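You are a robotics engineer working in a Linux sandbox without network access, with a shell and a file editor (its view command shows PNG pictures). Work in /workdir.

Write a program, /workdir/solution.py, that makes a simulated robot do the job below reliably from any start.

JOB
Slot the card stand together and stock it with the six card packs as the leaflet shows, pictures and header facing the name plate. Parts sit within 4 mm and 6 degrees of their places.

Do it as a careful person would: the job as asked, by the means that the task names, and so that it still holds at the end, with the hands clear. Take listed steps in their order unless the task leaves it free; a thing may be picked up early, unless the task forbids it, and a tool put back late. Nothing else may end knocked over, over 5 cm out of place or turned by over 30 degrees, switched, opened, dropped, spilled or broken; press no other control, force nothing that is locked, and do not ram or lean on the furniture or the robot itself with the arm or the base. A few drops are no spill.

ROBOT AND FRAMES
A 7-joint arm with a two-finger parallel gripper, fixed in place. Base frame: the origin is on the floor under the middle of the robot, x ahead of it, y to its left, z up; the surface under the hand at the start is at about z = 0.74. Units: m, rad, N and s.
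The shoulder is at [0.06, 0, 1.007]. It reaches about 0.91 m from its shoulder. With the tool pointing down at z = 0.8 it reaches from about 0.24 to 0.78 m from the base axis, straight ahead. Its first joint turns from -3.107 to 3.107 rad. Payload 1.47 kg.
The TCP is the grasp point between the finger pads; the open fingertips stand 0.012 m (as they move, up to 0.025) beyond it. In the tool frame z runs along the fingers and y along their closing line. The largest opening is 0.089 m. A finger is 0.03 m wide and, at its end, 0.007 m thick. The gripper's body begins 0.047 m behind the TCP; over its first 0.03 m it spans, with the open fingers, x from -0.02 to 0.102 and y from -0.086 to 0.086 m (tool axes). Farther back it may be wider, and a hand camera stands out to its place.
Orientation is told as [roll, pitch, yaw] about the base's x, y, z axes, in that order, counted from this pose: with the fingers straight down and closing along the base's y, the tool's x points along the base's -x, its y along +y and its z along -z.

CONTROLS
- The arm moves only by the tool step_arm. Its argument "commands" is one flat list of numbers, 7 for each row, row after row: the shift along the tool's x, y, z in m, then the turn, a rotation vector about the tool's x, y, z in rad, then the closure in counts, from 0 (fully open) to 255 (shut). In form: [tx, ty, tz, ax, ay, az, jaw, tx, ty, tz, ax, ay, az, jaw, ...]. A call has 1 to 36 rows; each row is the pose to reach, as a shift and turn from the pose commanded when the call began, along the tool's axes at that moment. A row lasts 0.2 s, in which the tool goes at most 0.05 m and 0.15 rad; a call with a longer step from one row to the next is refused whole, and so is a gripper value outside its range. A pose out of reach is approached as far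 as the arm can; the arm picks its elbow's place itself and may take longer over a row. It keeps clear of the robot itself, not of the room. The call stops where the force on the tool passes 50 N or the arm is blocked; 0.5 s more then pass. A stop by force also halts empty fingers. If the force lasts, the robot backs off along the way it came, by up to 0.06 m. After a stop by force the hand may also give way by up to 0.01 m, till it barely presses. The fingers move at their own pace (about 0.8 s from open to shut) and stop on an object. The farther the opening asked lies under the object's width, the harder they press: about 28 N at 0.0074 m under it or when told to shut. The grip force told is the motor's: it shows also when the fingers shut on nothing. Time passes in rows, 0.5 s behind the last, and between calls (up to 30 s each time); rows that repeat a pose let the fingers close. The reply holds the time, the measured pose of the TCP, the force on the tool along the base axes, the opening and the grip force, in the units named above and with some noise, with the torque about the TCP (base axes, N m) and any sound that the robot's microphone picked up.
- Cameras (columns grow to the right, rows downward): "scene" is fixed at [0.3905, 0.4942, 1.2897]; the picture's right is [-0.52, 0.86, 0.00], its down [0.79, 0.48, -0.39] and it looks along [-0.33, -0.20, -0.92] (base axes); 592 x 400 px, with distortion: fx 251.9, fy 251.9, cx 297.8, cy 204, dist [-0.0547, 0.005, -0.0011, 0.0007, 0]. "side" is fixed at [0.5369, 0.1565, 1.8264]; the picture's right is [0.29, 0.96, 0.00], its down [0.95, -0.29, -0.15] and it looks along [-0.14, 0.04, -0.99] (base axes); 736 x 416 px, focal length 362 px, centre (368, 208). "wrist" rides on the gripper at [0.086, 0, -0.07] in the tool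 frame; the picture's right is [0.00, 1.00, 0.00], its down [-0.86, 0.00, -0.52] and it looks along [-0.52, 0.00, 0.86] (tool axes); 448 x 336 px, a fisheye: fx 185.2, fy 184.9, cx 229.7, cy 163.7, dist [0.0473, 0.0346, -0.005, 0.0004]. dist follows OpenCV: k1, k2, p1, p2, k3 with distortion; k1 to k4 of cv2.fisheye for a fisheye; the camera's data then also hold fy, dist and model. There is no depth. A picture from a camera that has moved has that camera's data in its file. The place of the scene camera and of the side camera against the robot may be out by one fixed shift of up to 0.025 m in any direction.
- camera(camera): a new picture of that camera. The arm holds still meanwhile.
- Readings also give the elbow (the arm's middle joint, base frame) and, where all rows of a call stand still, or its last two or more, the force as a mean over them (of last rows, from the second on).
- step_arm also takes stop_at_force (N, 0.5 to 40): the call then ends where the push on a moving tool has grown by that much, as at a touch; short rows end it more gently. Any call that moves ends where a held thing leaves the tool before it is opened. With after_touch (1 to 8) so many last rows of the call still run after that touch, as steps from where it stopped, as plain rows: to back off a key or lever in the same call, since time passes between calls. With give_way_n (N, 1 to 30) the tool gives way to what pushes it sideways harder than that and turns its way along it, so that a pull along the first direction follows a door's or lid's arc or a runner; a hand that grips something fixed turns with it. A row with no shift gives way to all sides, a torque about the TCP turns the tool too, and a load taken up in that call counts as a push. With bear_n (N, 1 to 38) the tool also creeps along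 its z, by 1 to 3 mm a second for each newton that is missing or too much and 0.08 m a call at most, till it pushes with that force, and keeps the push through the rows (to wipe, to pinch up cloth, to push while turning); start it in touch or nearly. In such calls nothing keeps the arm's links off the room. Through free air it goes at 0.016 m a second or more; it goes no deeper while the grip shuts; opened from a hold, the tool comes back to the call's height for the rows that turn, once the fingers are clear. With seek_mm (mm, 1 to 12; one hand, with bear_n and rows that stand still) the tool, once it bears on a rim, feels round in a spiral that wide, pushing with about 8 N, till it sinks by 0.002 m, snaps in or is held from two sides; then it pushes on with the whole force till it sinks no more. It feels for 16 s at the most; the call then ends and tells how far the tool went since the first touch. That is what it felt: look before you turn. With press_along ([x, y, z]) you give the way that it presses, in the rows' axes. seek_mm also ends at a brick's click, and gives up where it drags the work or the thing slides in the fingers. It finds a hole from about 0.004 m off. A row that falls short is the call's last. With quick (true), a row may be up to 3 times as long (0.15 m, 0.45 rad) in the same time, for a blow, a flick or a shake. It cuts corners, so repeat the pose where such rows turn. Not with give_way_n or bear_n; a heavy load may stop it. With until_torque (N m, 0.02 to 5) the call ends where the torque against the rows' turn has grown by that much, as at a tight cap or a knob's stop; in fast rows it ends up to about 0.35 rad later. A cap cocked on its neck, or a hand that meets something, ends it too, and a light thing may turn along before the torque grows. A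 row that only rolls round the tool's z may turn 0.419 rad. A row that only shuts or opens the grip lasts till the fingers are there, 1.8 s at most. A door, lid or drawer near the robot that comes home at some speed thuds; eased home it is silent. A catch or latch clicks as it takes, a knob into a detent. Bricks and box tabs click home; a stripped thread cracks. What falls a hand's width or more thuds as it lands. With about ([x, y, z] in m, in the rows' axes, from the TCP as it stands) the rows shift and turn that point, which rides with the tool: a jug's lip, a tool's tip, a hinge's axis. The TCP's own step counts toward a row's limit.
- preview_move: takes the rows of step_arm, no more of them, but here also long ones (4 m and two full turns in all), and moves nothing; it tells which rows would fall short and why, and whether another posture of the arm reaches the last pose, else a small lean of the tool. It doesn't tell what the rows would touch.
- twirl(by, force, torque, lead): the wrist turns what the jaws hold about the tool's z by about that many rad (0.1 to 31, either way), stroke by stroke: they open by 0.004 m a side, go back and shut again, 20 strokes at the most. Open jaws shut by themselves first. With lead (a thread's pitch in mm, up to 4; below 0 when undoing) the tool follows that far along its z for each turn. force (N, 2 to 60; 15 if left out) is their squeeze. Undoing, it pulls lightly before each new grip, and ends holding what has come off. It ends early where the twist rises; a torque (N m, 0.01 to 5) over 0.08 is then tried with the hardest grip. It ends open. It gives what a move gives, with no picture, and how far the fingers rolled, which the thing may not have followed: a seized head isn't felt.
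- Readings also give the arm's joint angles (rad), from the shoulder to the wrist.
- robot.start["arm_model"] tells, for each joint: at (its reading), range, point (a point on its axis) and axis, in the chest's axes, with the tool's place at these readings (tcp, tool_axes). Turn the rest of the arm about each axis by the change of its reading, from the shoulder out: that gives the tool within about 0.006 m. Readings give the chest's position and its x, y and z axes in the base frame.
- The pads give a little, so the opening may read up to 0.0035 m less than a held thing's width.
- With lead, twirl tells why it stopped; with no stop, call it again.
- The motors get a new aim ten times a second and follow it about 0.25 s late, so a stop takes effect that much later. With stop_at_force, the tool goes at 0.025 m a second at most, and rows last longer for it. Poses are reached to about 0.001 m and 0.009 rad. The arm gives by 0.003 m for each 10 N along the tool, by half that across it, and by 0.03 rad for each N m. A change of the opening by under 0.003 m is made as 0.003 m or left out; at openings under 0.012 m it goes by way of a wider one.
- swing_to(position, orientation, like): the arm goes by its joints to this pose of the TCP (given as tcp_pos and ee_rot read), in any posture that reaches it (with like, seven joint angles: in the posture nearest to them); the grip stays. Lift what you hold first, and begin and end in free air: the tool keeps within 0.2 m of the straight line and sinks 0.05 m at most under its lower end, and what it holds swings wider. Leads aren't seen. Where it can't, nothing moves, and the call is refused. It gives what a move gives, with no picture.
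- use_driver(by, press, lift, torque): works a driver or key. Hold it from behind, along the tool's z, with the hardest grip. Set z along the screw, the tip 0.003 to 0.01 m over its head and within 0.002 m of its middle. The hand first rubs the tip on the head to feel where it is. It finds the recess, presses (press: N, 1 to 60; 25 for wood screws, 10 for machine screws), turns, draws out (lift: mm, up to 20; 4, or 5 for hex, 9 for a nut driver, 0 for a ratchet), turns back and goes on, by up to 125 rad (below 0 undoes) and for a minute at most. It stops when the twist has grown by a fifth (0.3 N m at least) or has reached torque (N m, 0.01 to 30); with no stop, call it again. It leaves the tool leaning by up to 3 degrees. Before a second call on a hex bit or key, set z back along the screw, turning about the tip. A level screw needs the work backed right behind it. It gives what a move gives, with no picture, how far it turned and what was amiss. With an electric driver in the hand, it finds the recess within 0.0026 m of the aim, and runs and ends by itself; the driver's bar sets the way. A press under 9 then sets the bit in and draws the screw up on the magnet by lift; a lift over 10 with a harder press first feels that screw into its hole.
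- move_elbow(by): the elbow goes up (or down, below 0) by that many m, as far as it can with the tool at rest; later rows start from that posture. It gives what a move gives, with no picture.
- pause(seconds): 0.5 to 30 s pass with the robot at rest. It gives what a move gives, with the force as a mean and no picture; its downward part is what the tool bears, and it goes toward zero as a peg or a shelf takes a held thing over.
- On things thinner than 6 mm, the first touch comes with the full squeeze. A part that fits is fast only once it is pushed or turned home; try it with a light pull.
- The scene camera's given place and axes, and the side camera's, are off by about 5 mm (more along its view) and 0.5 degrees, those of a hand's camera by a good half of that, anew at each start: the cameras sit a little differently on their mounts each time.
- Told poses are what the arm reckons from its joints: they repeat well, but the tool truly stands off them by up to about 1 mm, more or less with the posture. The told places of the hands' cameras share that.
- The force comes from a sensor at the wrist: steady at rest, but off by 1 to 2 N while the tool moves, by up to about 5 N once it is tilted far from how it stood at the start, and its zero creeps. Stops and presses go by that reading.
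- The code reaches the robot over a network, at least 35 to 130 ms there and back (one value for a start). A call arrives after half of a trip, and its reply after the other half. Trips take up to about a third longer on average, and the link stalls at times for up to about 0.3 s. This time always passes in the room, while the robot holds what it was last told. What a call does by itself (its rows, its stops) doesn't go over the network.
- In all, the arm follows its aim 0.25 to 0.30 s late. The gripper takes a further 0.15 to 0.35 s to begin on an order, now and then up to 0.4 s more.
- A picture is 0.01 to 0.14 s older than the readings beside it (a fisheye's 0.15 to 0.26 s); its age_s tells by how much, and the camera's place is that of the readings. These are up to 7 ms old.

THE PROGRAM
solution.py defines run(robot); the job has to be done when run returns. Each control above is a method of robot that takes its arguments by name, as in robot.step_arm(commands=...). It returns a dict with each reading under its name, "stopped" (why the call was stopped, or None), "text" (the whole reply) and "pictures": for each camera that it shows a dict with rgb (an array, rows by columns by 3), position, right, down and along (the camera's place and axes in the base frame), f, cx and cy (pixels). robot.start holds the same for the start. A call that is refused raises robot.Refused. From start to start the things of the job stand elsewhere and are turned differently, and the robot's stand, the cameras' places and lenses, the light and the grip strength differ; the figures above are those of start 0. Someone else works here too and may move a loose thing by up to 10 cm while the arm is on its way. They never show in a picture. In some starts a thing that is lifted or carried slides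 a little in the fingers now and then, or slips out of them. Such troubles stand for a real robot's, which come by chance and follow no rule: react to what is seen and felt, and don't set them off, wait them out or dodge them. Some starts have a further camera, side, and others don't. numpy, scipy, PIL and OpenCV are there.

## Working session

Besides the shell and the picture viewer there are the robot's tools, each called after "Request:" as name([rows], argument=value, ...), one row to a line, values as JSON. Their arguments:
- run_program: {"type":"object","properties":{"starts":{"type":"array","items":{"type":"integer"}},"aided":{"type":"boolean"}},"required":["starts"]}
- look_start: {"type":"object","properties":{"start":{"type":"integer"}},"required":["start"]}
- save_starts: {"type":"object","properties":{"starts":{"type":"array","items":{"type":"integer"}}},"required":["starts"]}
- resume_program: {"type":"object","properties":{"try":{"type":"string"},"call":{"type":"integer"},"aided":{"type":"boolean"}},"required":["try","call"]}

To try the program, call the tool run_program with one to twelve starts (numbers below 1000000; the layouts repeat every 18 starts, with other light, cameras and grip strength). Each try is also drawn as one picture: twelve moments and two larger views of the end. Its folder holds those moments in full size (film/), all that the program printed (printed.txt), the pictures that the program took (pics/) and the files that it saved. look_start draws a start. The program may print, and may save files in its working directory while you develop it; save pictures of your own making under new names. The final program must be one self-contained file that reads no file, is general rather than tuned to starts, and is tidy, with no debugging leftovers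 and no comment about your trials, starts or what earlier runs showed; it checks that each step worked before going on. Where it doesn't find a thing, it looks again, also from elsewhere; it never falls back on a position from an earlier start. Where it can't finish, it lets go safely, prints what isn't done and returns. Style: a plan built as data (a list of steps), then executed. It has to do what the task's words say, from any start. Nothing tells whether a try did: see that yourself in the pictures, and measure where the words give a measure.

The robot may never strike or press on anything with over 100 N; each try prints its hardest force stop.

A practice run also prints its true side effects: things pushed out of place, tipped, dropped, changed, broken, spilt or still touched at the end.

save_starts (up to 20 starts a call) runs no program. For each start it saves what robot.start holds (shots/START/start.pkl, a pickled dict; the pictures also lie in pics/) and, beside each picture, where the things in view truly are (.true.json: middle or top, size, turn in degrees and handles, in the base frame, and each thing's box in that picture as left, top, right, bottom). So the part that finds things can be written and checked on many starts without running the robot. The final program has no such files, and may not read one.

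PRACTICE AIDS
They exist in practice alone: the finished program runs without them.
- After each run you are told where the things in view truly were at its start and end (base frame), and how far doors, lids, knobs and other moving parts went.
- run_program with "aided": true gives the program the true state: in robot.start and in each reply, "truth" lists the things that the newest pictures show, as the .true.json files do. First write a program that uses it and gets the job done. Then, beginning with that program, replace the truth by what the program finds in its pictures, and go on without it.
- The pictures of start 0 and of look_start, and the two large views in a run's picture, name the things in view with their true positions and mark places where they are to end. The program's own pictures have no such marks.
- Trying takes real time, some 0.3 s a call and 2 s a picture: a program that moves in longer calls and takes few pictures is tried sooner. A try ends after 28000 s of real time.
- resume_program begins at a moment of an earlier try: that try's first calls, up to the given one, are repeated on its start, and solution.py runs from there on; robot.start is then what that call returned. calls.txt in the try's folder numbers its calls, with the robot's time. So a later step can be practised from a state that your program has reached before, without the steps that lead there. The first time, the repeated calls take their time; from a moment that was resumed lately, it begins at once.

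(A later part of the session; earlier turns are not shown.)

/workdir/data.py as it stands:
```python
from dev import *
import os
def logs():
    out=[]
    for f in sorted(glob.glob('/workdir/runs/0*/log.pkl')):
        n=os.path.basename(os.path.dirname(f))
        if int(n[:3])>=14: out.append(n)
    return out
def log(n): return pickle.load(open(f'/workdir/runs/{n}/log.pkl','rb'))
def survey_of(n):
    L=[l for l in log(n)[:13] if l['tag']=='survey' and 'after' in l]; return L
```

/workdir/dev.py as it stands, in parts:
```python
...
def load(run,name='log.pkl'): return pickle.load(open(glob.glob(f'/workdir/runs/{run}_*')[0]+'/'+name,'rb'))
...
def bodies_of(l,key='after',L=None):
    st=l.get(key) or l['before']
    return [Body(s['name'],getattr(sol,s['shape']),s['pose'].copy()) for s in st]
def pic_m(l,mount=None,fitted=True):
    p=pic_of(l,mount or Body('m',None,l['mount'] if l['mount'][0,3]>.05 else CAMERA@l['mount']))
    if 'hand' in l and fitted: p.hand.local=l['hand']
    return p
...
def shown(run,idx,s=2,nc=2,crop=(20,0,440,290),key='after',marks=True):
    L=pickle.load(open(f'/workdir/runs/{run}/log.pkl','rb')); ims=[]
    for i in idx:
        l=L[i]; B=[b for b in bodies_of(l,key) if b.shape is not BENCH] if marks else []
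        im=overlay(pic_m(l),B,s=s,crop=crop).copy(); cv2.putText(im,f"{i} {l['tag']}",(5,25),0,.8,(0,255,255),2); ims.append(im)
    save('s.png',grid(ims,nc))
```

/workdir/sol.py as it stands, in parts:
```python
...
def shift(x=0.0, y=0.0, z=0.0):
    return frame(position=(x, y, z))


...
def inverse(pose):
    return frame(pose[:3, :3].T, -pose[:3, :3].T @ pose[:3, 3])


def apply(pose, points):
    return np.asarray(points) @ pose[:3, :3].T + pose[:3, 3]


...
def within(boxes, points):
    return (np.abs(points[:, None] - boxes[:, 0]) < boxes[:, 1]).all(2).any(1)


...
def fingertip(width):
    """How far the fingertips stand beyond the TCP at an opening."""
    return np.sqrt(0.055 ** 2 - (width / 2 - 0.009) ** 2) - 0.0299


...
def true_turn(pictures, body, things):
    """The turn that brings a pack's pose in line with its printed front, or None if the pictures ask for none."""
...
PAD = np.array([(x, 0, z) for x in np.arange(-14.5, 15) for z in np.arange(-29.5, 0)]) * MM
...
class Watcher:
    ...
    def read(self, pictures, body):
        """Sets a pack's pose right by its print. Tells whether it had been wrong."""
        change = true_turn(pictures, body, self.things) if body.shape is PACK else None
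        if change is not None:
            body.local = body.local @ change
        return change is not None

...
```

Request:
run_program(starts=[19,21,23,24,29,30,31,33,28,32], aided=true)

```text
start 19: the program ran to its end; ended at 666 s after 322 calls; force stops 0; side effects: none; picture: runs/021_start19/film.png
truly, at the start (base frame, m): stand plinth middle [0.249, 0.343, 0.755], turned -141.0 degrees; stepped side middle [0.088, 0.597, 0.824], turned -131.0 degrees; stepped side middle [0.129, 0.644, 0.824], turned -131.0 degrees; low rail middle [-0.002, 0.494, 0.771], turned -41.0 degrees; tall rail middle [0.027, 0.528, 0.788], turned -41.0 degrees; tall rail middle [0.057, 0.562, 0.788], turned -41.0 degrees; header panel middle [0.162, 0.682, 0.814], turned -41.0 degrees; divided shelf middle [0.514, 0.302, 0.772], turned -38.0 degrees; strawberry card pack middle [0.371, 0.253, 0.784], turned -38.0 degrees; strawberry card pack middle [0.448, 0.076, 0.784], turned 82.0 degrees; divided shelf middle [0.588, 0.32, 0.772], turned -46.0 degrees; sunflower card pack middle [0.474, 0.241, 0.784], turned -125.0 degrees; sunflower card pack middle [0.34, 0.178, 0.784], turned -13.0 degrees; divided shelf middle [0.349, 0.566, 0.772], turned -40.0 degrees; rose card pack middle [0.536, 0.172, 0.784], turned 120.0 degrees; rose card pack middle [0.612, 0.392, 0.784], turned 148.0 degrees
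truly, at the end (base frame, m): stand plinth middle [0.249, 0.343, 0.755], turned -141.0 degrees; stepped side middle [0.313, 0.394, 0.825], turned -141.0 degrees; stepped side middle [0.187, 0.292, 0.825], turned -141.0 degrees; low rail middle [0.216, 0.384, 0.786], turned -141.0 degrees; tall rail middle [0.239, 0.356, 0.803], turned 39.0 degrees; tall rail middle [0.261, 0.329, 0.837], turned 39.0 degrees; header panel middle [0.283, 0.302, 0.897], turned -141.0 degrees; divided shelf middle [0.272, 0.315, 0.864], turned 39.0 degrees; strawberry card pack middle [0.194, 0.343, 0.813], turned -141.0 degrees; strawberry card pack middle [0.259, 0.398, 0.813], turned -140.0 degrees; divided shelf middle [0.25, 0.342, 0.83], turned 39.0 degrees; sunflower card pack middle [0.215, 0.316, 0.847], turned -141.0 degrees; sunflower card pack middle [0.283, 0.371, 0.847], turned -141.0 degrees; divided shelf middle [0.228, 0.369, 0.796], turned -141.0 degrees; rose card pack middle [0.305, 0.344, 0.881], turned -141.0 degrees; rose card pack middle [0.238, 0.289, 0.881], turned -141.0 degrees
The stand is built and stocked.
t305 #42 TROUBLE the part slipped out of the fingers shelf z1.041; lose shelf; t342 #47 TROUBLE the part slipped out of the fingers shelf z0.921; lose shelf | worst 1.9

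start 21: the program ran to its end; ended at 738 s after 356 calls; force stops 0; side effects: none; picture: runs/021_start21/film.png
truly, at the start (base frame, m): stand plinth middle [0.46, 0.205, 0.755], turned -45.0 degrees; stepped side middle [0.295, 0.393, 0.824], turned -135.0 degrees; stepped side middle [0.338, 0.437, 0.824], turned -135.0 degrees; low rail middle [0.198, 0.297, 0.771], turned -45.0 degrees; tall rail middle [0.23, 0.329, 0.788], turned -45.0 degrees; tall rail middle [0.262, 0.361, 0.788], turned -45.0 degrees; header panel middle [0.375, 0.474, 0.814], turned -45.0 degrees; divided shelf middle [0.693, 0.085, 0.772], turned -45.0 degrees; strawberry card pack middle [0.555, 0.032, 0.784], turned -42.0 degrees; strawberry card pack middle [0.631, 0.012, 0.784], turned -53.0 degrees; divided shelf middle [0.803, 0.147, 0.772], turned -142.0 degrees; sunflower card pack middle [0.783, -0.002, 0.784], turned 73.0 degrees; sunflower card pack middle [0.681, -0.029, 0.784], turned -131.0 degrees; divided shelf middle [0.62, 0.226, 0.772], turned 136.0 degrees; rose card pack middle [0.485, -0.048, 0.784], turned -49.0 degrees; rose card pack middle [0.718, -0.082, 0.784], turned -145.0 degrees
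truly, at the end (base frame, m): stand plinth middle [0.46, 0.206, 0.755], turned -45.0 degrees; stepped side middle [0.403, 0.263, 0.825], turned -45.0 degrees; stepped side middle [0.518, 0.149, 0.825], turned -45.0 degrees; low rail middle [0.424, 0.169, 0.786], turned -45.0 degrees; tall rail middle [0.448, 0.194, 0.803], turned 135.0 degrees; tall rail middle [0.473, 0.219, 0.837], turned -45.0 degrees; header panel middle [0.498, 0.244, 0.897], turned -45.0 degrees; divided shelf middle [0.486, 0.232, 0.864], turned -45.0 degrees; strawberry card pack middle [0.406, 0.213, 0.813], turned -45.0 degrees; strawberry card pack middle [0.467, 0.152, 0.813], turned -45.0 degrees; divided shelf middle [0.436, 0.182, 0.796], turned -45.0 degrees; sunflower card pack middle [0.491, 0.175, 0.847], turned -45.0 degrees; sunflower card pack middle [0.429, 0.236, 0.847], turned -45.0 degrees; divided shelf middle [0.461, 0.207, 0.83], turned -45.0 degrees; rose card pack middle [0.455, 0.261, 0.881], turned -45.0 degrees; rose card pack middle [0.516, 0.2, 0.881], turned -45.0 degrees
The stand is built and stocked.
t120 #17 TROUBLE the part slipped out of the fingers right side z0.963; lose right side; t305 #42 TROUBLE the part slipped out of the fingers shelf z0.964; lose shelf; move shelf aside w29 lean 15>15; t530 #70 TROUBLE the part slipped out of the fingers rose pack z1.013; lose rose pack | worst 1.6

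start 23: the program ran to its end; ended at 785 s after 390 calls; force stops 0; side effects: none; picture: runs/021_start23/film.png
truly, at the start (base frame, m): stand plinth middle [0.395, 0.319, 0.755], turned -155.0 degrees; stepped side middle [0.259, 0.5, 0.824], turned -135.0 degrees; stepped side middle [0.303, 0.543, 0.824], turned -135.0 degrees; low rail middle [0.163, 0.403, 0.771], turned -45.0 degrees; tall rail middle [0.194, 0.435, 0.788], turned -45.0 degrees; tall rail middle [0.226, 0.467, 0.788], turned -45.0 degrees; header panel middle [0.339, 0.58, 0.814], turned -45.0 degrees; divided shelf middle [0.63, 0.2, 0.772], turned 147.0 degrees; strawberry card pack middle [0.52, 0.138, 0.784], turned -42.0 degrees; strawberry card pack middle [0.615, -0.035, 0.784], turned 113.0 degrees; divided shelf middle [0.704, 0.237, 0.772], turned -45.0 degrees; sunflower card pack middle [0.789, 0.26, 0.784], turned -92.0 degrees; sunflower card pack middle [0.474, 0.092, 0.784], turned -49.0 degrees; divided shelf middle [0.523, 0.41, 0.772], turned -45.0 degrees; rose card pack middle [0.566, 0.184, 0.784], turned -42.0 degrees; rose card pack middle [0.73, 0.078, 0.784], turned -153.0 degrees
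truly, at the end (base frame, m): stand plinth middle [0.395, 0.319, 0.755], turned -155.0 degrees; stepped side middle [0.469, 0.353, 0.825], turned -155.0 degrees; stepped side middle [0.322, 0.285, 0.825], turned -155.0 degrees; low rail middle [0.374, 0.366, 0.786], turned -155.0 degrees; tall rail middle [0.388, 0.334, 0.803], turned 25.0 degrees; tall rail middle [0.403, 0.302, 0.837], turned 25.0 degrees; header panel middle [0.417, 0.271, 0.897], turned -155.0 degrees; divided shelf middle [0.411, 0.287, 0.864], turned -155.0 degrees; strawberry card pack middle [0.342, 0.333, 0.813], turned -155.0 degrees; strawberry card pack middle [0.42, 0.37, 0.813], turned -155.0 degrees; divided shelf middle [0.396, 0.318, 0.83], turned -155.0 degrees; sunflower card pack middle [0.356, 0.301, 0.847], turned -155.0 degrees; sunflower card pack middle [0.435, 0.336, 0.847], turned -155.0 degrees; divided shelf middle [0.382, 0.35, 0.796], turned 25.0 degrees; rose card pack middle [0.449, 0.305, 0.881], turned -155.0 degrees; rose card pack middle [0.371, 0.269, 0.881], turned -155.0 degrees
The stand is built and stocked.
t206 #33 TROUBLE the part slipped out of the fingers header z0.969; lose header; t273 #42 TROUBLE the part slipped out of the fingers shelf z1.064; lose shelf; t304 #47 TROUBLE the part slipped out of the fingers shelf z0.916; lose shelf; t414 #62 TROUBLE the part slipped out of the fingers shelf z0.976; lose shelf; move shelf aside w4 lean 0>0; move shelf aside w4 lean 35>55 | worst 1.9

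start 24: the program ran to its end; ended at 744 s after 292 calls; force stops 0; side effects: none; picture: runs/021_start24/film.png
truly, at the start (base frame, m): stand plinth middle [0.391, 0.175, 0.755], turned 149.0 degrees; stepped side middle [0.287, 0.416, 0.824], turned -135.0 degrees; stepped side middle [0.331, 0.46, 0.824], turned -135.0 degrees; low rail middle [0.191, 0.32, 0.771], turned -45.0 degrees; tall rail middle [0.222, 0.351, 0.788], turned -45.0 degrees; tall rail middle [0.254, 0.383, 0.788], turned -45.0 degrees; header panel middle [0.368, 0.496, 0.814], turned -45.0 degrees; divided shelf middle [0.685, 0.107, 0.772], turned -45.0 degrees; strawberry card pack middle [0.604, 0.064, 0.784], turned -114.0 degrees; strawberry card pack middle [0.598, -0.092, 0.784], turned 120.0 degrees; divided shelf middle [0.731, 0.153, 0.772], turned -45.0 degrees; sunflower card pack middle [0.747, -0.021, 0.784], turned 48.0 degrees; sunflower card pack middle [0.674, 0.001, 0.784], turned 131.0 degrees; divided shelf middle [0.551, 0.326, 0.772], turned -45.0 degrees; rose card pack middle [0.798, 0.154, 0.784], turned 126.0 degrees; rose card pack middle [0.542, 0.0, 0.784], turned -63.0 degrees
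truly, at the end (base frame, m): stand plinth middle [0.391, 0.175, 0.755], turned 149.0 degrees; stepped side middle [0.46, 0.133, 0.825], turned 149.0 degrees; stepped side middle [0.322, 0.217, 0.825], turned 149.0 degrees; low rail middle [0.418, 0.22, 0.786], turned 149.0 degrees; tall rail middle [0.4, 0.189, 0.803], turned -31.0 degrees; tall rail middle [0.382, 0.16, 0.837], turned -31.0 degrees; header panel middle [0.364, 0.13, 0.897], turned 149.0 degrees; divided shelf middle [0.372, 0.145, 0.864], turned 149.0 degrees; strawberry card pack middle [0.604, 0.064, 0.784], turned -114.0 degrees; strawberry card pack middle [0.598, -0.092, 0.784], turned 120.0 degrees; divided shelf middle [0.412, 0.213, 0.821], turned 149.0 degrees; sunflower card pack middle [0.747, -0.021, 0.784], turned 48.0 degrees; sunflower card pack middle [0.674, 0.001, 0.784], turned 131.0 degrees; divided shelf middle [0.391, 0.174, 0.83], turned -31.0 degrees; rose card pack middle [0.798, 0.154, 0.784], turned 126.0 degrees; rose card pack middle [0.542, 0.0, 0.784], turned -63.0 degrees
Stopped at: fit shelf, because no shelf can be taken.
Not in place: shelf, rose pack, rose pack, sunflower pack, sunflower pack, strawberry pack, strawberry pack
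t318 #43 TROUBLE the part slipped out of the fingers shelf z1.065; lose shelf; review shelf redo []; t427 #61 TROUBLE the part slipped out of the fingers shelf z0.882; lose shelf; t460 #66 TROUBLE the part slipped out of the fingers shelf z0.959; lose shelf; t506 #73 TROUBLE the shelf has shifted in the fingers shelf z0.910; lose shelf; t526 #76 TROUBLE no shelf can be taken None z0.989; t572 #79 TROUBLE no shelf can be taken None z0.989; t617 #82 TROUBLE no shelf can be taken None z0.989; t663 #85 TROUBLE no shelf can be taken None z0.989 | worst 1.1

start 29: the program ran to its end; ended at 630 s after 297 calls; force stops 0; side effects: none; picture: runs/021_start29/film.png
truly, at the start (base frame, m): stand plinth middle [0.493, 0.207, 0.755], turned -138.0 degrees; stepped side middle [0.371, 0.399, 0.824], turned -134.0 degrees; stepped side middle [0.414, 0.443, 0.824], turned -134.0 degrees; low rail middle [0.276, 0.301, 0.771], turned -44.0 degrees; tall rail middle [0.307, 0.333, 0.788], turned -44.0 degrees; tall rail middle [0.339, 0.365, 0.788], turned -44.0 degrees; header panel middle [0.45, 0.48, 0.814], turned -44.0 degrees; divided shelf middle [0.797, 0.093, 0.772], turned 125.0 degrees; strawberry card pack middle [0.636, 0.04, 0.784], turned -41.0 degrees; strawberry card pack middle [0.634, -0.113, 0.784], turned -38.0 degrees; divided shelf middle [0.801, 0.178, 0.772], turned 140.0 degrees; sunflower card pack middle [0.771, 0.023, 0.784], turned -41.0 degrees; sunflower card pack middle [0.591, -0.006, 0.784], turned -48.0 degrees; divided shelf middle [0.663, 0.293, 0.772], turned 132.0 degrees; rose card pack middle [0.699, 0.075, 0.784], turned -112.0 degrees; rose card pack middle [0.813, -0.064, 0.784], turned -65.0 degrees
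truly, at the end (base frame, m): stand plinth middle [0.493, 0.207, 0.755], turned -138.0 degrees; stepped side middle [0.554, 0.26, 0.825], turned -138.0 degrees; stepped side middle [0.432, 0.153, 0.825], turned -138.0 degrees; low rail middle [0.458, 0.246, 0.786], turned 41.0 degrees; tall rail middle [0.481, 0.219, 0.803], turned 42.0 degrees; tall rail middle [0.505, 0.193, 0.837], turned 42.0 degrees; header panel middle [0.528, 0.167, 0.897], turned -138.0 degrees; divided shelf middle [0.517, 0.18, 0.864], turned 42.0 degrees; strawberry card pack middle [0.503, 0.262, 0.813], turned -138.0 degrees; strawberry card pack middle [0.437, 0.204, 0.813], turned -138.0 degrees; divided shelf middle [0.494, 0.206, 0.83], turned 42.0 degrees; sunflower card pack middle [0.461, 0.178, 0.847], turned -138.0 degrees; sunflower card pack middle [0.525, 0.236, 0.847], turned -138.0 degrees; divided shelf middle [0.471, 0.232, 0.796], turned -138.0 degrees; rose card pack middle [0.483, 0.152, 0.881], turned -138.0 degrees; rose card pack middle [0.548, 0.209, 0.881], turned -138.0 degrees
The stand is built and stocked.
review shelf redo [] | worst 2.3

start 30: the program ran to its end; ended at 546 s after 286 calls; force stops 0; side effects: none; picture: runs/021_start30/film.png
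truly, at the start (base frame, m): stand plinth middle [0.371, 0.22, 0.755], turned 84.0 degrees; stepped side middle [0.231, 0.446, 0.824], turned -135.0 degrees; stepped side middle [0.275, 0.489, 0.824], turned -135.0 degrees; low rail middle [0.134, 0.349, 0.771], turned -45.0 degrees; tall rail middle [0.166, 0.381, 0.788], turned -45.0 degrees; tall rail middle [0.198, 0.413, 0.788], turned -45.0 degrees; header panel middle [0.312, 0.526, 0.814], turned -45.0 degrees; divided shelf middle [0.628, 0.136, 0.772], turned -45.0 degrees; strawberry card pack middle [0.49, 0.083, 0.784], turned -42.0 degrees; strawberry card pack middle [0.534, -0.075, 0.784], turned -149.0 degrees; divided shelf middle [0.717, 0.053, 0.772], turned 47.0 degrees; sunflower card pack middle [0.769, 0.197, 0.784], turned -129.0 degrees; sunflower card pack middle [0.606, 0.06, 0.784], turned -64.0 degrees; divided shelf middle [0.495, 0.355, 0.772], turned -45.0 degrees; rose card pack middle [0.636, 0.215, 0.784], turned 142.0 degrees; rose card pack middle [0.699, 0.137, 0.784], turned -28.0 degrees
truly, at the end (base frame, m): stand plinth middle [0.371, 0.22, 0.755], turned 84.0 degrees; stepped side middle [0.363, 0.14, 0.825], turned 84.0 degrees; stepped side middle [0.379, 0.301, 0.825], turned 84.0 degrees; low rail middle [0.423, 0.215, 0.786], turned 84.0 degrees; tall rail middle [0.388, 0.218, 0.803], turned -96.0 degrees; tall rail middle [0.353, 0.222, 0.837], turned -96.0 degrees; header panel middle [0.319, 0.225, 0.897], turned 84.0 degrees; divided shelf middle [0.336, 0.224, 0.864], turned 84.0 degrees; strawberry card pack middle [0.411, 0.26, 0.813], turned 84.0 degrees; strawberry card pack middle [0.402, 0.174, 0.813], turned 84.0 degrees; divided shelf middle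 [0.37, 0.221, 0.83], turned -96.0 degrees; sunflower card pack middle [0.376, 0.264, 0.847], turned 85.0 degrees; sunflower card pack middle [0.368, 0.176, 0.847], turned 84.0 degrees; divided shelf middle [0.405, 0.218, 0.796], turned -96.0 degrees; rose card pack middle [0.333, 0.181, 0.881], turned 84.0 degrees; rose card pack middle [0.341, 0.267, 0.881], turned 84.0 degrees
The stand is built and stocked.
 | worst 2.1

start 31: the program ran to its end; ended at 621 s after 310 calls; force stops 0; side effects: none; picture: runs/021_start31/film.png
truly, at the start (base frame, m): stand plinth middle [0.464, 0.346, 0.755], turned 153.0 degrees; stepped side middle [0.301, 0.538, 0.824], turned -132.0 degrees; stepped side middle [0.342, 0.584, 0.824], turned -132.0 degrees; low rail middle [0.209, 0.437, 0.771], turned -42.0 degrees; tall rail middle [0.239, 0.47, 0.788], turned -42.0 degrees; tall rail middle [0.269, 0.504, 0.788], turned -42.0 degrees; header panel middle [0.377, 0.622, 0.814], turned -42.0 degrees; divided shelf middle [0.714, 0.25, 0.772], turned -42.0 degrees; strawberry card pack middle [0.625, 0.194, 0.784], turned -128.0 degrees; strawberry card pack middle [0.554, 0.066, 0.784], turned -50.0 degrees; divided shelf middle [0.758, 0.298, 0.772], turned -42.0 degrees; sunflower card pack middle [0.856, 0.28, 0.784], turned -32.0 degrees; sunflower card pack middle [0.535, 0.142, 0.784], turned -46.0 degrees; divided shelf middle [0.595, 0.446, 0.772], turned 118.0 degrees; rose card pack middle [0.718, 0.168, 0.784], turned -76.0 degrees; rose card pack middle [0.678, 0.014, 0.784], turned -143.0 degrees
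truly, at the end (base frame, m): stand plinth middle [0.464, 0.346, 0.755], turned 153.0 degrees; stepped side middle [0.536, 0.309, 0.825], turned 153.0 degrees; stepped side middle [0.391, 0.382, 0.825], turned 153.0 degrees; low rail middle [0.487, 0.393, 0.786], turned 153.0 degrees; tall rail middle [0.471, 0.361, 0.803], turned -27.0 degrees; tall rail middle [0.456, 0.33, 0.837], turned -27.0 degrees; header panel middle [0.44, 0.299, 0.897], turned 153.0 degrees; divided shelf middle [0.463, 0.345, 0.83], turned 153.0 degrees; strawberry card pack middle [0.441, 0.399, 0.813], turned 153.0 degrees; strawberry card pack middle [0.518, 0.357, 0.813], turned 153.0 degrees; divided shelf middle [0.447, 0.314, 0.864], turned 153.0 degrees; sunflower card pack middle [0.425, 0.367, 0.847], turned 153.0 degrees; sunflower card pack middle [0.503, 0.327, 0.847], turned 153.0 degrees; divided shelf middle [0.479, 0.377, 0.796], turned 153.0 degrees; rose card pack middle [0.408, 0.334, 0.881], turned 153.0 degrees; rose card pack middle [0.486, 0.295, 0.881], turned 153.0 degrees
Not in place: strawberry pack
review shelf redo []; move sunflower pack aside w76 lean 55>55; read turned strawberry pack | worst 1.9

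start 33: the program ran to its end; ended at 574 s after 290 calls; force stops 0; side effects: none; picture: runs/021_start33/film.png
truly, at the start (base frame, m): stand plinth middle [0.442, 0.134, 0.755], turned 45.0 degrees; stepped side middle [0.299, 0.389, 0.824], turned -135.0 degrees; stepped side middle [0.342, 0.433, 0.824], turned -135.0 degrees; low rail middle [0.203, 0.292, 0.771], turned -45.0 degrees; tall rail middle [0.235, 0.324, 0.788], turned -45.0 degrees; tall rail middle [0.266, 0.356, 0.788], turned -45.0 degrees; header panel middle [0.379, 0.47, 0.814], turned -45.0 degrees; divided shelf middle [0.7, 0.084, 0.772], turned -45.0 degrees; strawberry card pack middle [0.563, 0.029, 0.784], turned -42.0 degrees; strawberry card pack middle [0.561, -0.082, 0.784], turned -157.0 degrees; divided shelf middle [0.834, 0.154, 0.772], turned 4.0 degrees; sunflower card pack middle [0.661, -0.077, 0.784], turned 155.0 degrees; sunflower card pack middle [0.517, -0.017, 0.784], turned -49.0 degrees; divided shelf middle [0.564, 0.302, 0.772], turned -45.0 degrees; rose card pack middle [0.621, 0.05, 0.784], turned -82.0 degrees; rose card pack middle [0.626, -0.15, 0.784], turned 103.0 degrees
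truly, at the end (base frame, m): stand plinth middle [0.442, 0.134, 0.755], turned 45.0 degrees; stepped side middle [0.385, 0.077, 0.825], turned 45.0 degrees; stepped side middle [0.499, 0.191, 0.825], turned 45.0 degrees; low rail middle [0.479, 0.097, 0.786], turned -135.0 degrees; tall rail middle [0.454, 0.122, 0.803], turned -135.0 degrees; tall rail middle [0.429, 0.146, 0.837], turned -135.0 degrees; header panel middle [0.405, 0.171, 0.897], turned 45.0 degrees; divided shelf middle [0.418, 0.16, 0.864], turned 45.0 degrees; strawberry card pack middle [0.435, 0.08, 0.813], turned 45.0 degrees; strawberry card pack middle [0.498, 0.14, 0.813], turned 45.0 degrees; divided shelf middle [0.467, 0.11, 0.796], turned 45.0 degrees; sunflower card pack middle [0.411, 0.103, 0.847], turned 45.0 degrees; sunflower card pack middle [0.473, 0.165, 0.847], turned 45.0 degrees; divided shelf middle [0.442, 0.135, 0.83], turned -135.0 degrees; rose card pack middle [0.449, 0.189, 0.881], turned 45.0 degrees; rose card pack middle [0.388, 0.128, 0.881], turned 45.0 degrees
The stand is built and stocked.
move shelf aside w29 lean 25>25 | worst 2.4

start 28: the program ran to its end; ended at 695 s after 326 calls; force stops 0; side effects: none; picture: runs/021_start28/film.png
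truly, at the start (base frame, m): stand plinth middle [0.437, 0.243, 0.755], turned -129.0 degrees; stepped side middle [0.324, 0.421, 0.824], turned -134.0 degrees; stepped side middle [0.367, 0.465, 0.824], turned -134.0 degrees; low rail middle [0.229, 0.323, 0.771], turned -44.0 degrees; tall rail middle [0.26, 0.355, 0.788], turned -44.0 degrees; tall rail middle [0.292, 0.387, 0.788], turned -44.0 degrees; header panel middle [0.403, 0.502, 0.814], turned -44.0 degrees; divided shelf middle [0.727, 0.118, 0.772], turned -44.0 degrees; strawberry card pack middle [0.598, 0.054, 0.784], turned -74.0 degrees; strawberry card pack middle [0.699, -0.126, 0.783], turned 102.0 degrees; divided shelf middle [0.869, 0.179, 0.772], turned 75.0 degrees; sunflower card pack middle [0.737, 0.026, 0.784], turned -55.0 degrees; sunflower card pack middle [0.531, -0.017, 0.784], turned -27.0 degrees; divided shelf middle [0.59, 0.335, 0.772], turned -44.0 degrees; rose card pack middle [0.635, 0.109, 0.784], turned -41.0 degrees; rose card pack middle [0.714, -0.042, 0.784], turned 102.0 degrees
truly, at the end (base frame, m): stand plinth middle [0.438, 0.243, 0.755], turned -129.0 degrees; stepped side middle [0.489, 0.306, 0.825], turned -129.0 degrees; stepped side middle [0.386, 0.18, 0.825], turned -129.0 degrees; low rail middle [0.397, 0.276, 0.786], turned -130.0 degrees; tall rail middle [0.425, 0.254, 0.803], turned -129.0 degrees; tall rail middle [0.452, 0.231, 0.837], turned 51.0 degrees; header panel middle [0.479, 0.209, 0.897], turned -129.0 degrees; divided shelf middle [0.466, 0.221, 0.864], turned -129.0 degrees; strawberry card pack middle [0.383, 0.232, 0.813], turned -129.0 degrees; strawberry card pack middle [0.439, 0.299, 0.813], turned -129.0 degrees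; divided shelf middle [0.412, 0.265, 0.796], turned 51.0 degrees; sunflower card pack middle [0.411, 0.21, 0.847], turned -129.0 degrees; sunflower card pack middle [0.465, 0.276, 0.847], turned -129.0 degrees; divided shelf middle [0.438, 0.243, 0.83], turned 51.0 degrees; rose card pack middle [0.492, 0.254, 0.881], turned -129.0 degrees; rose card pack middle [0.438, 0.187, 0.881], turned -129.0 degrees
The stand is built and stocked.
move low rail aside w5 lean 31>30; move shelf aside w4 lean 37>35 | worst 1.9

start 32: the program ran to its end; ended at 672 s after 316 calls; force stops 0; side effects: none; picture: runs/021_start32/film.png
truly, at the start (base frame, m): stand plinth middle [0.544, 0.152, 0.755], turned -32.0 degrees; stepped side middle [0.392, 0.38, 0.824], turned -134.0 degrees; stepped side middle [0.435, 0.425, 0.824], turned -134.0 degrees; low rail middle [0.297, 0.282, 0.771], turned -44.0 degrees; tall rail middle [0.328, 0.314, 0.788], turned -44.0 degrees; tall rail middle [0.36, 0.347, 0.788], turned -44.0 degrees; header panel middle [0.47, 0.462, 0.814], turned -44.0 degrees; divided shelf middle [0.796, 0.08, 0.772], turned -44.0 degrees; strawberry card pack middle [0.66, 0.024, 0.784], turned -41.0 degrees; strawberry card pack middle [0.698, -0.102, 0.784], turned -48.0 degrees; divided shelf middle [0.916, 0.113, 0.772], turned -32.0 degrees; sunflower card pack middle [0.657, -0.115, 0.784], turned 137.0 degrees; sunflower card pack middle [0.615, -0.023, 0.784], turned -48.0 degrees; divided shelf middle [0.658, 0.296, 0.772], turned -44.0 degrees; rose card pack middle [0.726, 0.057, 0.784], turned 97.0 degrees; rose card pack middle [0.781, -0.048, 0.784], turned -51.0 degrees
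truly, at the end (base frame, m): stand plinth middle [0.544, 0.153, 0.755], turned -32.0 degrees; stepped side middle [0.476, 0.196, 0.825], turned -32.0 degrees; stepped side middle [0.613, 0.11, 0.825], turned -32.0 degrees; low rail middle [0.517, 0.108, 0.786], turned 148.0 degrees; tall rail middle [0.535, 0.138, 0.803], turned -32.0 degrees; tall rail middle [0.554, 0.168, 0.837], turned 148.0 degrees; header panel middle [0.572, 0.197, 0.897], turned -32.0 degrees; divided shelf middle [0.546, 0.153, 0.83], turned -32.0 degrees; strawberry card pack middle [0.49, 0.147, 0.813], turned -32.0 degrees; strawberry card pack middle [0.564, 0.101, 0.813], turned -32.0 degrees; divided shelf middle [0.563, 0.182, 0.864], turned -32.0 degrees; sunflower card pack middle [0.583, 0.131, 0.847], turned -32.0 degrees; sunflower card pack middle [0.509, 0.176, 0.847], turned -32.0 degrees; divided shelf middle [0.527, 0.122, 0.796], turned 148.0 degrees; rose card pack middle [0.527, 0.206, 0.881], turned -32.0 degrees; rose card pack middle [0.601, 0.16, 0.881], turned -32.0 degrees
The stand is built and stocked.
move shelf aside w29 lean 62>62; move shelf aside w4 lean 0>0 | worst 2.1
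```

```bash
cd /workdir && ls runs/021_start24; cat > t36.py <<'EOF'
# grips vs slips
from data import *
import re
for n in logs():
    if int(n[:3])<int(sys.argv[1]): continue
    L=log(n); D=open(f'runs/{n}/detail.txt').read(); slips={int(m[1]):float(m[2]) for m in re.finditer(r'#(\d+) TROUBLE the part slipped.* z([\d.]+)',D)}
    if not slips: continue
    out=[]
    for i,l in enumerate(L):
        h=[s for s in l.get('after',[]) if s['held']]
        if l['tag']=='take' and h:
            s=h[0]; sh=getattr(sol,s['shape']); T=inverse(s['pose'])@l['hand']; w=l['width']
            pad=apply(T@shift(z=fingertip(w)),PAD); c=within(sh.boxes,pad); d=-PAD[c][:,2].min()*1000 if c.any() else 0
            nxt=L[i+1]; dt=nxt['t']-l['t']
            sl=[ -apply(inverse(inverse(s['pose'])@l['hand']),[0,0,0])[2]+ (inverse(m['hand'])@[x for x in m['after'] if x['held']][0]['pose'])[2,3] for m in L[i+1:i+2] if m['tag']=='measure_load']
            out.append(f"{s['name'][:3]}{w*1000:.0f}/{d:.0f}/{c.sum()}"+(f"*{(slips[i+1]-l['hand'][2,3])*1000:.0f}" if i+1 in slips else f"({sl[0]*1000:.0f})" if sl and abs(sl[0])>.0015 else ''))
    print(n,' '.join(out))
EOF
python3 t36.py 20; sed -n '/t427/,/t526/p' runs/021_start24/detail.txt | cut -c1-230
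```

```text
calls.txt
detail.txt
film
film.png
log.pkl
pics
printed.txt
solution.py
020_start0 lef5/18/523 rig5/18/523 low5/14/420(4) tal5/18/570(4) tal5/18/570 hea5/18/540*18 hea5/18/540 she4/12/252 she4/10/180 she28/28/122 she4/16/402 ros75/10/220 ros20/28/849 ros75/7/140 sun75/7/140 sun75/7/140 str74/14/251 str74/7/140
020_start14 she29/8/65 she4/26/783*66 lef5/18/523 rig5/18/549 low5/14/392(3) low5/14/420(2) low5/12/390 low5/14/420(4) low5/14/420(3) low5/14/420(2)
020_start17 she4/14/195*130 she4/14/209 lef5/18/506 rig5/18/523 low5/14/420(-6) tal5/18/570(-2) tal5/18/570(3) hea5/18/540(-2) she4/12/250*19 she4/14/273(5) she4/12/242 she4/8/216 ros75/12/228 ros75/7/140*161
020_start4 lef5/18/549 rig5/18/523 low5/14/420(-2) tal5/18/570(-2) tal5/18/570(4) hea5/18/570 she4/8/111 she4/12/236(-2) she28/28/131 she4/10/240(2) ros75/10/220 ros75/7/98 sun75/14/237(4) sun75/7/140*204 sun75/14/251 sun20/30/796 sun75/6/120 str74/14/240 str74/8/160
020_start9 lef5/18/540 rig5/18/536 low5/14/420(2) tal5/18/570 tal5/18/570 hea5/18/540*18 hea5/18/540 she4/7/90 she4/5/115*234 she4/8/153 she28/28/123 she4/10/230 ros75/6/114 ros75/7/132*250 ros75/20/304 ros20/30/429 ros75/7/133 sun75/7/140(3) sun75/10/300 sun75/16/279 sun75/7/138(2) str74/14/247 str74/7/138
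021_start19 lef5/18/523(3) rig5/18/553 low5/14/420(4) tal5/18/540(5) tal5/18/562 hea5/18/570(-3) she4/12/256(3) she4/16/306*232 she4/16/288*112 she4/16/272 she4/8/207 ros75/10/220 ros75/7/140 sun75/6/120 sun75/7/140 str74/14/262(8) str74/7/140
021_start21 lef5/18/523 rig5/18/523*94 rig5/18/523(3) low5/14/420 tal5/18/570(2) tal5/20/600 hea5/18/540 she4/12/251*151 she4/12/269 she4/14/285 she28/28/114 she4/16/368(6) ros75/20/400(6) ros75/7/140*181 ros75/7/133 sun75/12/228 sun75/8/121 str73/12/195 str73/7/140
021_start23 lef5/18/506 rig5/18/523 low5/14/420 tal5/18/570 tal5/18/570 hea5/18/540*87 hea5/18/540 she4/12/252*251 she4/8/122*100 she4/8/127 she4/8/104 she4/8/207*159 she4/14/437 she4/16/284 she4/10/230 ros75/10/154 ros75/7/136 sun75/6/120 sun75/10/119 str74/14/245(7) str74/6/120
021_start24 lef5/18/523 rig5/18/523(5) low5/14/420(-2) tal5/18/570(-2) tal5/18/570 hea5/18/540(2) she4/8/111*250 she4/14/266(6) she4/16/288 she4/10/225*68 she4/10/230*145 she4/10/253(2)
** t427 #61 TROUBLE the part slipped out of the fingers shelf z0.882
   at ['attempt', 'fit', 'shift_part', 'shift_part', 'put', 'go', 'follow', 'send']
** lose shelf
  feel False 0.4 -0.1 0.3 0.0 -0.1 -0.0 | 0.3 -0.2 0.1
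adjust 3 #64 -0.9 2.0 5.3 -0.3 0.1 0.1 rack:0.99 low :0.83 tall:0.88 tall:0.90 left:0.91 righ:0.79 head:0.68 plin:0.93 stra:0.95 stra:0.95 sunf:0.98 sunf:0.99 rose:0.99 rose:0.97 shel:0.76 shel:0.50
  find shelf True 3 1.36,0.98,[0.73 0.64 0.93 0.98]#1 0.00,0.00,0#0 0.00,0.00,[-0.01 -0.05  0.    0.14]#2 n5 0s [731.4 152.1 746.4  -0.    0.1 134.6]
adjust 3 #64 -0.9 2.0 5.3 -0.3 0.1 0.1 rack:0.99 low :0.84 tall:0.88 tall:0.90 left:0.91 righ:0.79 head:0.63 plin:0.94 stra:0.95 stra:0.95 sunf:0.98 sunf:0.98 rose:0.99 rose:0.97 shel:0.81 shel:0.50 shel:0.98
move shelf final w4 lean 0>0
64 t449 take shelf 0.97/112 d[-0.2 0.2 0.0 0.0 0.1 -0.1] hand[-1.0 -0.8 0.3] 
  feel False 0.2 -0.5 -0.0 -0.0 0.1 -0.2 | 0.4 0.5 0.1
65 t454 take shelf 0.99/154 d[0.1 -0.4 1.4 0.2 -0.1 -0.1] hand[-0.8 -0.6 1.1] 
  feel False 0.3 -0.2 -0.2 0.0 0.1 0.0 | 0.0 0.1 -0.3
  >> 459.9 ['heard: thud', 'stopped in row 19: the held thing left the tool; the commanded pose is now the measured one'] stopped in row 19: the held thing left the tool; the commanded pose is now the measured one
** t460 #66 TROUBLE the part slipped out of the fingers shelf z0.959
   at ['attempt', 'fit', 'shift_part', 'shift_part', 'put', 'go', 'follow', 'send']
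** lose shelf
  feel False -0.1 -0.0 0.3 0.0 0.0 0.0 | 0.2 0.2 -0.7
adjust 3 #69 -0.9 2.0 5.3 -0.3 0.1 0.1 rack:0.99 low :0.94 tall:0.78 tall:0.94 left:0.89 righ:0.69 head:0.84 plin:0.94 stra:0.95 stra:0.97 sunf:0.98 sunf:0.97 rose:0.97 rose:0.96 shel:0.70 shel:0.45
  find shelf True 3 1.26,0.96,[0.73 0.64 0.96 0.96]#6 1.25,0.96,[0.72 0.63 0.96 0.96]#5 0.00,0.00,0#0 n11 1s [647.  190.3 746.2  -0.1   0.2   4.9]
adjust 3 #69 -0.9 2.0 5.3 -0.3 0.1 0.1 rack:0.99 low :0.94 tall:0.77 tall:0.93 left:0.90 righ:0.78 head:0.82 plin:0.94 stra:0.96 stra:0.97 sunf:0.98 sunf:0.97 rose:0.97 rose:0.96 shel:0.70 shel:0.41 shel:0.95
move shelf final w4 lean 0>0
69 t486 take shelf 0.97/114 d[0.3 -0.3 0.1 -0.0 -0.1 -0.1] hand[-0.8 -1.4 0.1] 
  feel False -0.1 -0.2 -0.0 0.1 -0.2 -0.1 | 0.0 -0.4 0.1
70 t491 take shelf 0.99/157 d[-0.3 0.6 1.7 -0.1 0.3 -0.1] hand[-0.6 -0.7 1.3] 
  feel False 0.0 -0.2 0.2 0.1 -0.2 -0.1 | 0.1 -0.2 -0.1
71 t502 measure_load shelf 0.96/112 d[0.2 -0.5 -2.1 -0.1 -0.1 -0.0] hand[-0.7 -0.6 1.0] 
  feel True 0.7 0.9 -8.2 -0.2 0.2 -0.2 | -0.1 -0.4 -0.4
72 t506 measure_load shelf 0.78/129 d[0.9 0.6 -0.1 -0.2 -0.6 1.0] hand[-0.7 -0.6 0.9] 
** t506 #73 TROUBLE the shelf has shifted in the fingers shelf z0.910
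   at ['attempt', 'fit', 'shift_part', 'shift_part', 'put', 'goes_down', 'measure_load', 'measure_load']
** lose shelf
  feel False 0.2 -0.3 -0.3 -0.1 -0.1 -0.2 | 0.0 0.1 -0.1
adjust 3 #76 -0.9 2.0 5.3 -0.3 0.1 0.1 rack:0.98 low :0.64 tall:0.54 tall:0.88 left:0.80 righ:0.82 head:0.93 plin:0.82 stra:0.99 stra:0.95 sunf:0.00 sunf:0.80 rose:0.94 rose:0.97 shel:0.89 shel:0.80
  find shelf True 3 0.47,0.92,[0.46 0.63 0.41 0.92]#15 0.26,0.82,[0.48 0.59 0.28 0.82]#12 0.21,0.79,[0.48 0.59 0.27 0.79]#16 n17 2s [ 407.9  204.2  802.   -46.2 -163.6   40.1]
adjust 3 #76 -0.9 2.0 5.3 -0.3 0.1 0.1 rack:0.97 low :0.71 tall:0.68 tall:0.88 left:0.81 righ:0.85 head:0.94 plin:0.84 stra:0.98 stra:0.94 sunf:0.00 sunf:0.80 rose:0.94 rose:0.97 shel:0.89 shel:0.80 shel:0.92
** t526 #76 TROUBLE no shelf can be taken None z0.989
```

```bash
cd /workdir && python3 -c "
from dev import *
shown('021_start24',[71,72,73,75],2,2,marks=True)
L=pickle.load(open('runs/021_start24/log.pkl','rb'))
for i in (70,71,72,73): print(i,L[i]['t'],L[i]['width'],[(t['centre'],t['yaw'],t['tilt']) for t in L[i]['truth'] if 'shelf' in t['name']])
"; grep -n " 50[0-9]\.\| 51[0-9]\." runs/021_start24/calls.txt | head -20
```

```text
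70 491.4 0.004 [([0.372, 0.145, 0.864], 149.0, 0), ([0.646, 0.191, 0.772], 5.0, 0), ([0.391, 0.174, 0.83], -31.0, 0)]
71 501.6 0.004 [([0.372, 0.145, 0.864], 149.0, 0), ([0.41, 0.208, 0.862], 149.0, 0), ([0.391, 0.174, 0.83], -31.0, 0)]
72 506.0 0.004 [([0.372, 0.145, 0.864], 149.0, 0), ([0.41, 0.208, 0.866], 149.0, 2), ([0.391, 0.174, 0.83], -31.0, 0)]
73 517.1 0.004 [([0.372, 0.145, 0.864], 149.0, 0), ([0.412, 0.213, 0.821], 149.0, 25), ([0.391, 0.174, 0.83], -31.0, 0)]
237:237 500.8 s step_arm
238:238 501.6 s step_arm
239:239 501.6 s camera
240:240 502.8 s step_arm
241:241 504.6 s step_arm
242:242 506.0 s step_arm
243:243 506.1 s camera
244:244 507.8 s step_arm
245:245 509.4 s step_arm
246:246 512.1 s step_arm
247:247 513.5 s step_arm
248:248 517.1 s step_arm
249:249 517.2 s camera
```

View /workdir/v/s.png

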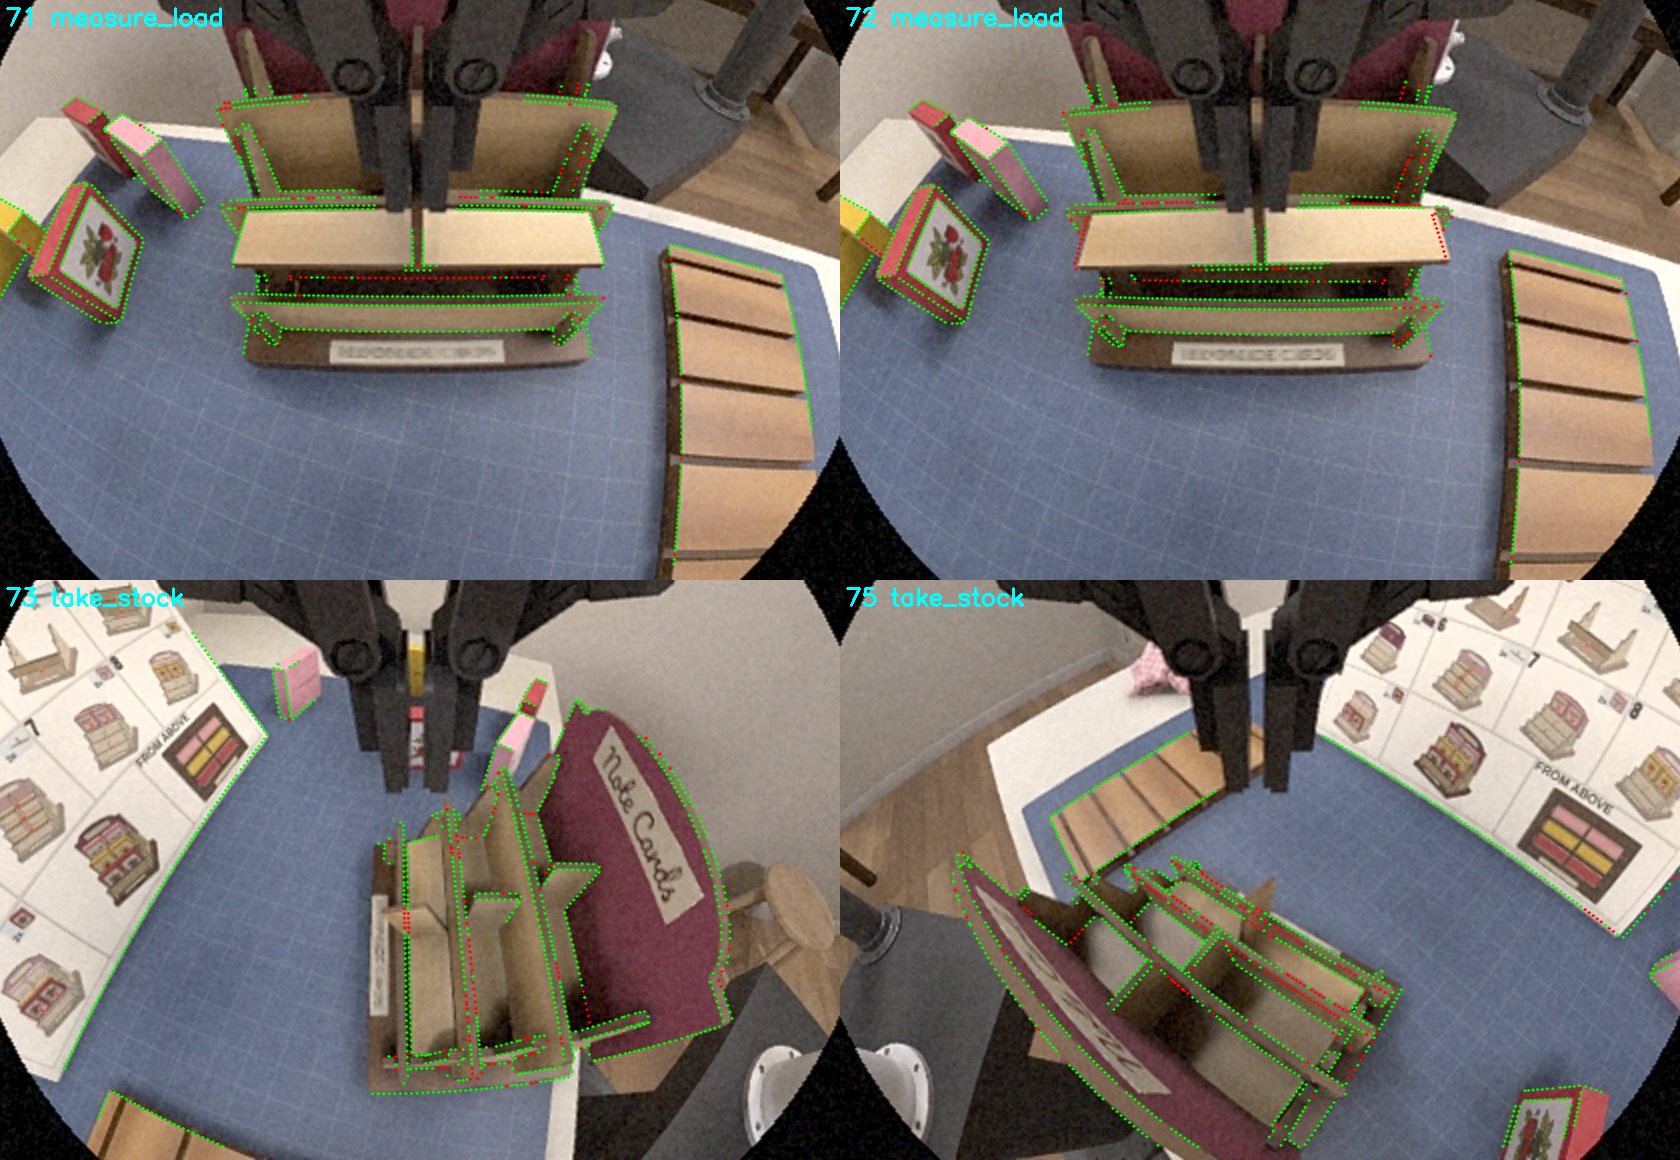

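```bash
cd /workdir && grep -n -B8 -A3 "read turned straw" runs/021_start31/detail.txt | tail -14 | cut -c1-250; grep "final straw" runs/021_start31/detail.txt; grep -h -B6 "review shelf" runs/021_start{29,31}/detail.txt | cut -c1-250;  grep -h "^move\|\*\* move" runs/021_start28/detail.txt | tr '\n' ';'
```

```text
153-  feel False 0.2 0.0 0.5 0.1 0.2 0.0 | 0.2 -0.7 -0.1
154-79 t583 take strawberry pack 0.91/125 d[-0.3 -0.2 -1.6 0.4 -0.0 -0.0] hand[0.2 -0.9 0.5] low rail:0.29
155-  feel False -0.2 1.0 0.1 0.1 0.2 0.0 | -0.2 -0.2 -0.1
156-80 t592 measure_load strawberry pack 0.98/126 d[-0.1 0.6 -1.2 -0.1 0.1 -0.1] hand[0.1 0.1 1.0] 
157-  feel False 0.2 0.2 -0.2 -0.0 0.2 -0.3 | -0.5 -0.1 0.4
158-81 t600 put strawberry pack 0.97/65 d[0.0 -2.0 -1.3 0.6 -0.1 0.1] hand[0.3 -0.1 0.5] tall rail:0.39,shelf:0.00
159-adjust 3 #85 1.2 3.6 1.5 -0.2 -0.1 0.3 rack:0.99 low :0.73 tall:0.52 tall:0.50 left:0.50 righ:0.81 head:0.88 plin:0.92 stra:0.94 stra:0.98 sunf:0.97 sunf:0.91 rose:0.90 rose:0.93 shel:0.29 shel:0.11 shel:0.33
160-adjust 3 #85 1.2 3.6 1.5 -0.2 -0.1 0.3 rack:0.99 low :0.75 tall:0.50 tall:0.49 left:0.44 righ:0.79 head:0.87 plin:0.90 stra:0.95 stra:0.97 sunf:0.97 sunf:0.91 rose:0.89 rose:0.94 shel:0.29 shel:0.17 shel:0.33
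161:** read turned strawberry pack
162-  feel False 0.1 0.2 0.0 0.0 0.2 -0.1 | -0.7 -0.4 0.7
163-final left side [ 0.2 -0.   0.5  0.2 -0.4  0.3]
164-final right side [-0.8  0.4  0.6  0.  -0.2 -0.2]
final strawberry pack [-1.5 -0.6  0.8  0.   0.2  0.1]
final strawberry pack [  1.6  -1.9   1.   -0.4  -0.8 179.7]
44 t311 measure_load shelf 0.97/227 d[0.1 0.4 0.3 0.3 -0.0 0.1] hand[0.1 -0.1 -0.0] 
  feel False 0.2 -0.4 0.4 -0.0 -0.1 -0.2 | -0.5 0.8 -0.4
  feel True -0.4 0.4 -2.8 0.1 -0.2 -0.2 | -0.4 0.1 0.5
45 t319 put shelf 0.52/54 d[-0.2 -0.1 0.2 -0.1 -0.1 0.1] hand[0.9 -0.3 0.2] 
adjust 3 #49 1.4 2.4 -2.3 0.1 0.2 -0.0 rack:0.98 low :0.95 tall:0.92 tall:0.80 left:0.78 righ:0.73 head:0.84 plin:0.96 stra:0.96 stra:0.97 sunf:0.90 sunf:0.91 rose:0.98 rose:0.00 shel:0.81 shel:0.95 shel:0.93
adjust 3 #49 1.4 2.4 -2.3 0.1 0.2 -0.0 rack:0.98 low :0.95 tall:0.92 tall:0.80 left:0.77 righ:0.73 head:0.86 plin:0.96 stra:0.95 stra:0.97 sunf:0.91 sunf:0.91 rose:0.98 rose:0.00 shel:0.82 shel:0.95 shel:0.93
** review shelf redo []
--
39 t272 measure_load shelf 0.95/216 d[-0.0 -0.3 -0.1 -0.1 -0.1 -0.2] hand[-0.7 -0.6 -0.0] tall rail:0.47
  feel False 0.2 0.0 -0.3 0.2 0.3 0.1 | -0.2 0.8 0.5
  feel True -1.1 0.1 -8.5 0.1 0.2 0.1 | -0.1 0.4 1.3
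40 t280 put shelf 0.43/73 d[-0.3 -0.4 0.9 -0.1 0.1 0.1] hand[-0.2 -0.9 0.2] 
adjust 3 #44 1.2 3.6 1.5 -0.2 -0.1 0.3 rack:0.99 low :0.86 tall:0.81 tall:0.71 left:0.71 righ:0.68 head:0.88 plin:0.87 stra:0.92 stra:0.88 sunf:0.85 sunf:0.84 rose:0.87 rose:0.90 shel:0.62 shel:0.96 shel:0.92
adjust 3 #44 1.2 3.6 1.5 -0.2 -0.1 0.3 rack:0.99 low :0.86 tall:0.81 tall:0.70 left:0.70 righ:0.68 head:0.89 plin:0.86 stra:0.93 stra:0.87 sunf:0.86 sunf:0.84 rose:0.87 rose:0.90 shel:0.58 shel:0.96 shel:0.92
** review shelf redo []
move left side final w5 lean 0>0;move right side final w5 lean 0>0;** move low rail aside w5 lean 31>30;move low rail final w5 lean 0>0;move tall rail final w5 lean 1>0;move tall rail final w5 lean 1>0;move header final w5 lean 0>0;move shelf final w4 lean 15>15;move shelf final w4 lean 0>0;** move shelf aside w4 lean 37>35;move shelf final w4 lean 0>0;move rose pack final w76 lean 0>0;move rose pack final w76 lean 0>0;move sunflower pack final w76 lean 15>15;move sunflower pack final w76 lean 0>0;move strawberry pack final w76 lean 8>0;move strawberry pack final w76 lean 0>0;
```

```bash
cd /workdir && cat > t37.py <<'EOF'
from data import *
L=log('021_start31'); P=[pic_m(L[i]) for i in (82,83,84)]; B=bodies_of(L[82]); b=[x for x in B if 'straw' in x.name]
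for x in b:
    for p in P: true_turn([p],x,B); print(true_turn.scores.round(2).tolist())
    print()
shown('021_start31',[82,83,84],2,3,crop=(90,20,370,270),marks=False)
EOF
python3 t37.py
```

```text
[[0.2, 0.15, 0.15, 0.15], [0.05, 0.0, 0.0, 0.0]]
[[0.2, 0.15, 0.15, 0.15], [0.05, 0.0, 0.0, 0.0]]
[[0.2, 0.15, 0.15, 0.15], [0.31, 0.26, 0.26, 0.26]]

[[0.2, 0.15, 0.15, 0.15], [0.05, 0.0, 0.0, 0.0]]
[[0.2, 0.15, 0.15, 0.15], [0.05, 0.0, 0.0, 0.0]]
[[0.2, 0.15, 0.15, 0.15], [0.05, 0.0, 0.0, 0.0]]
```

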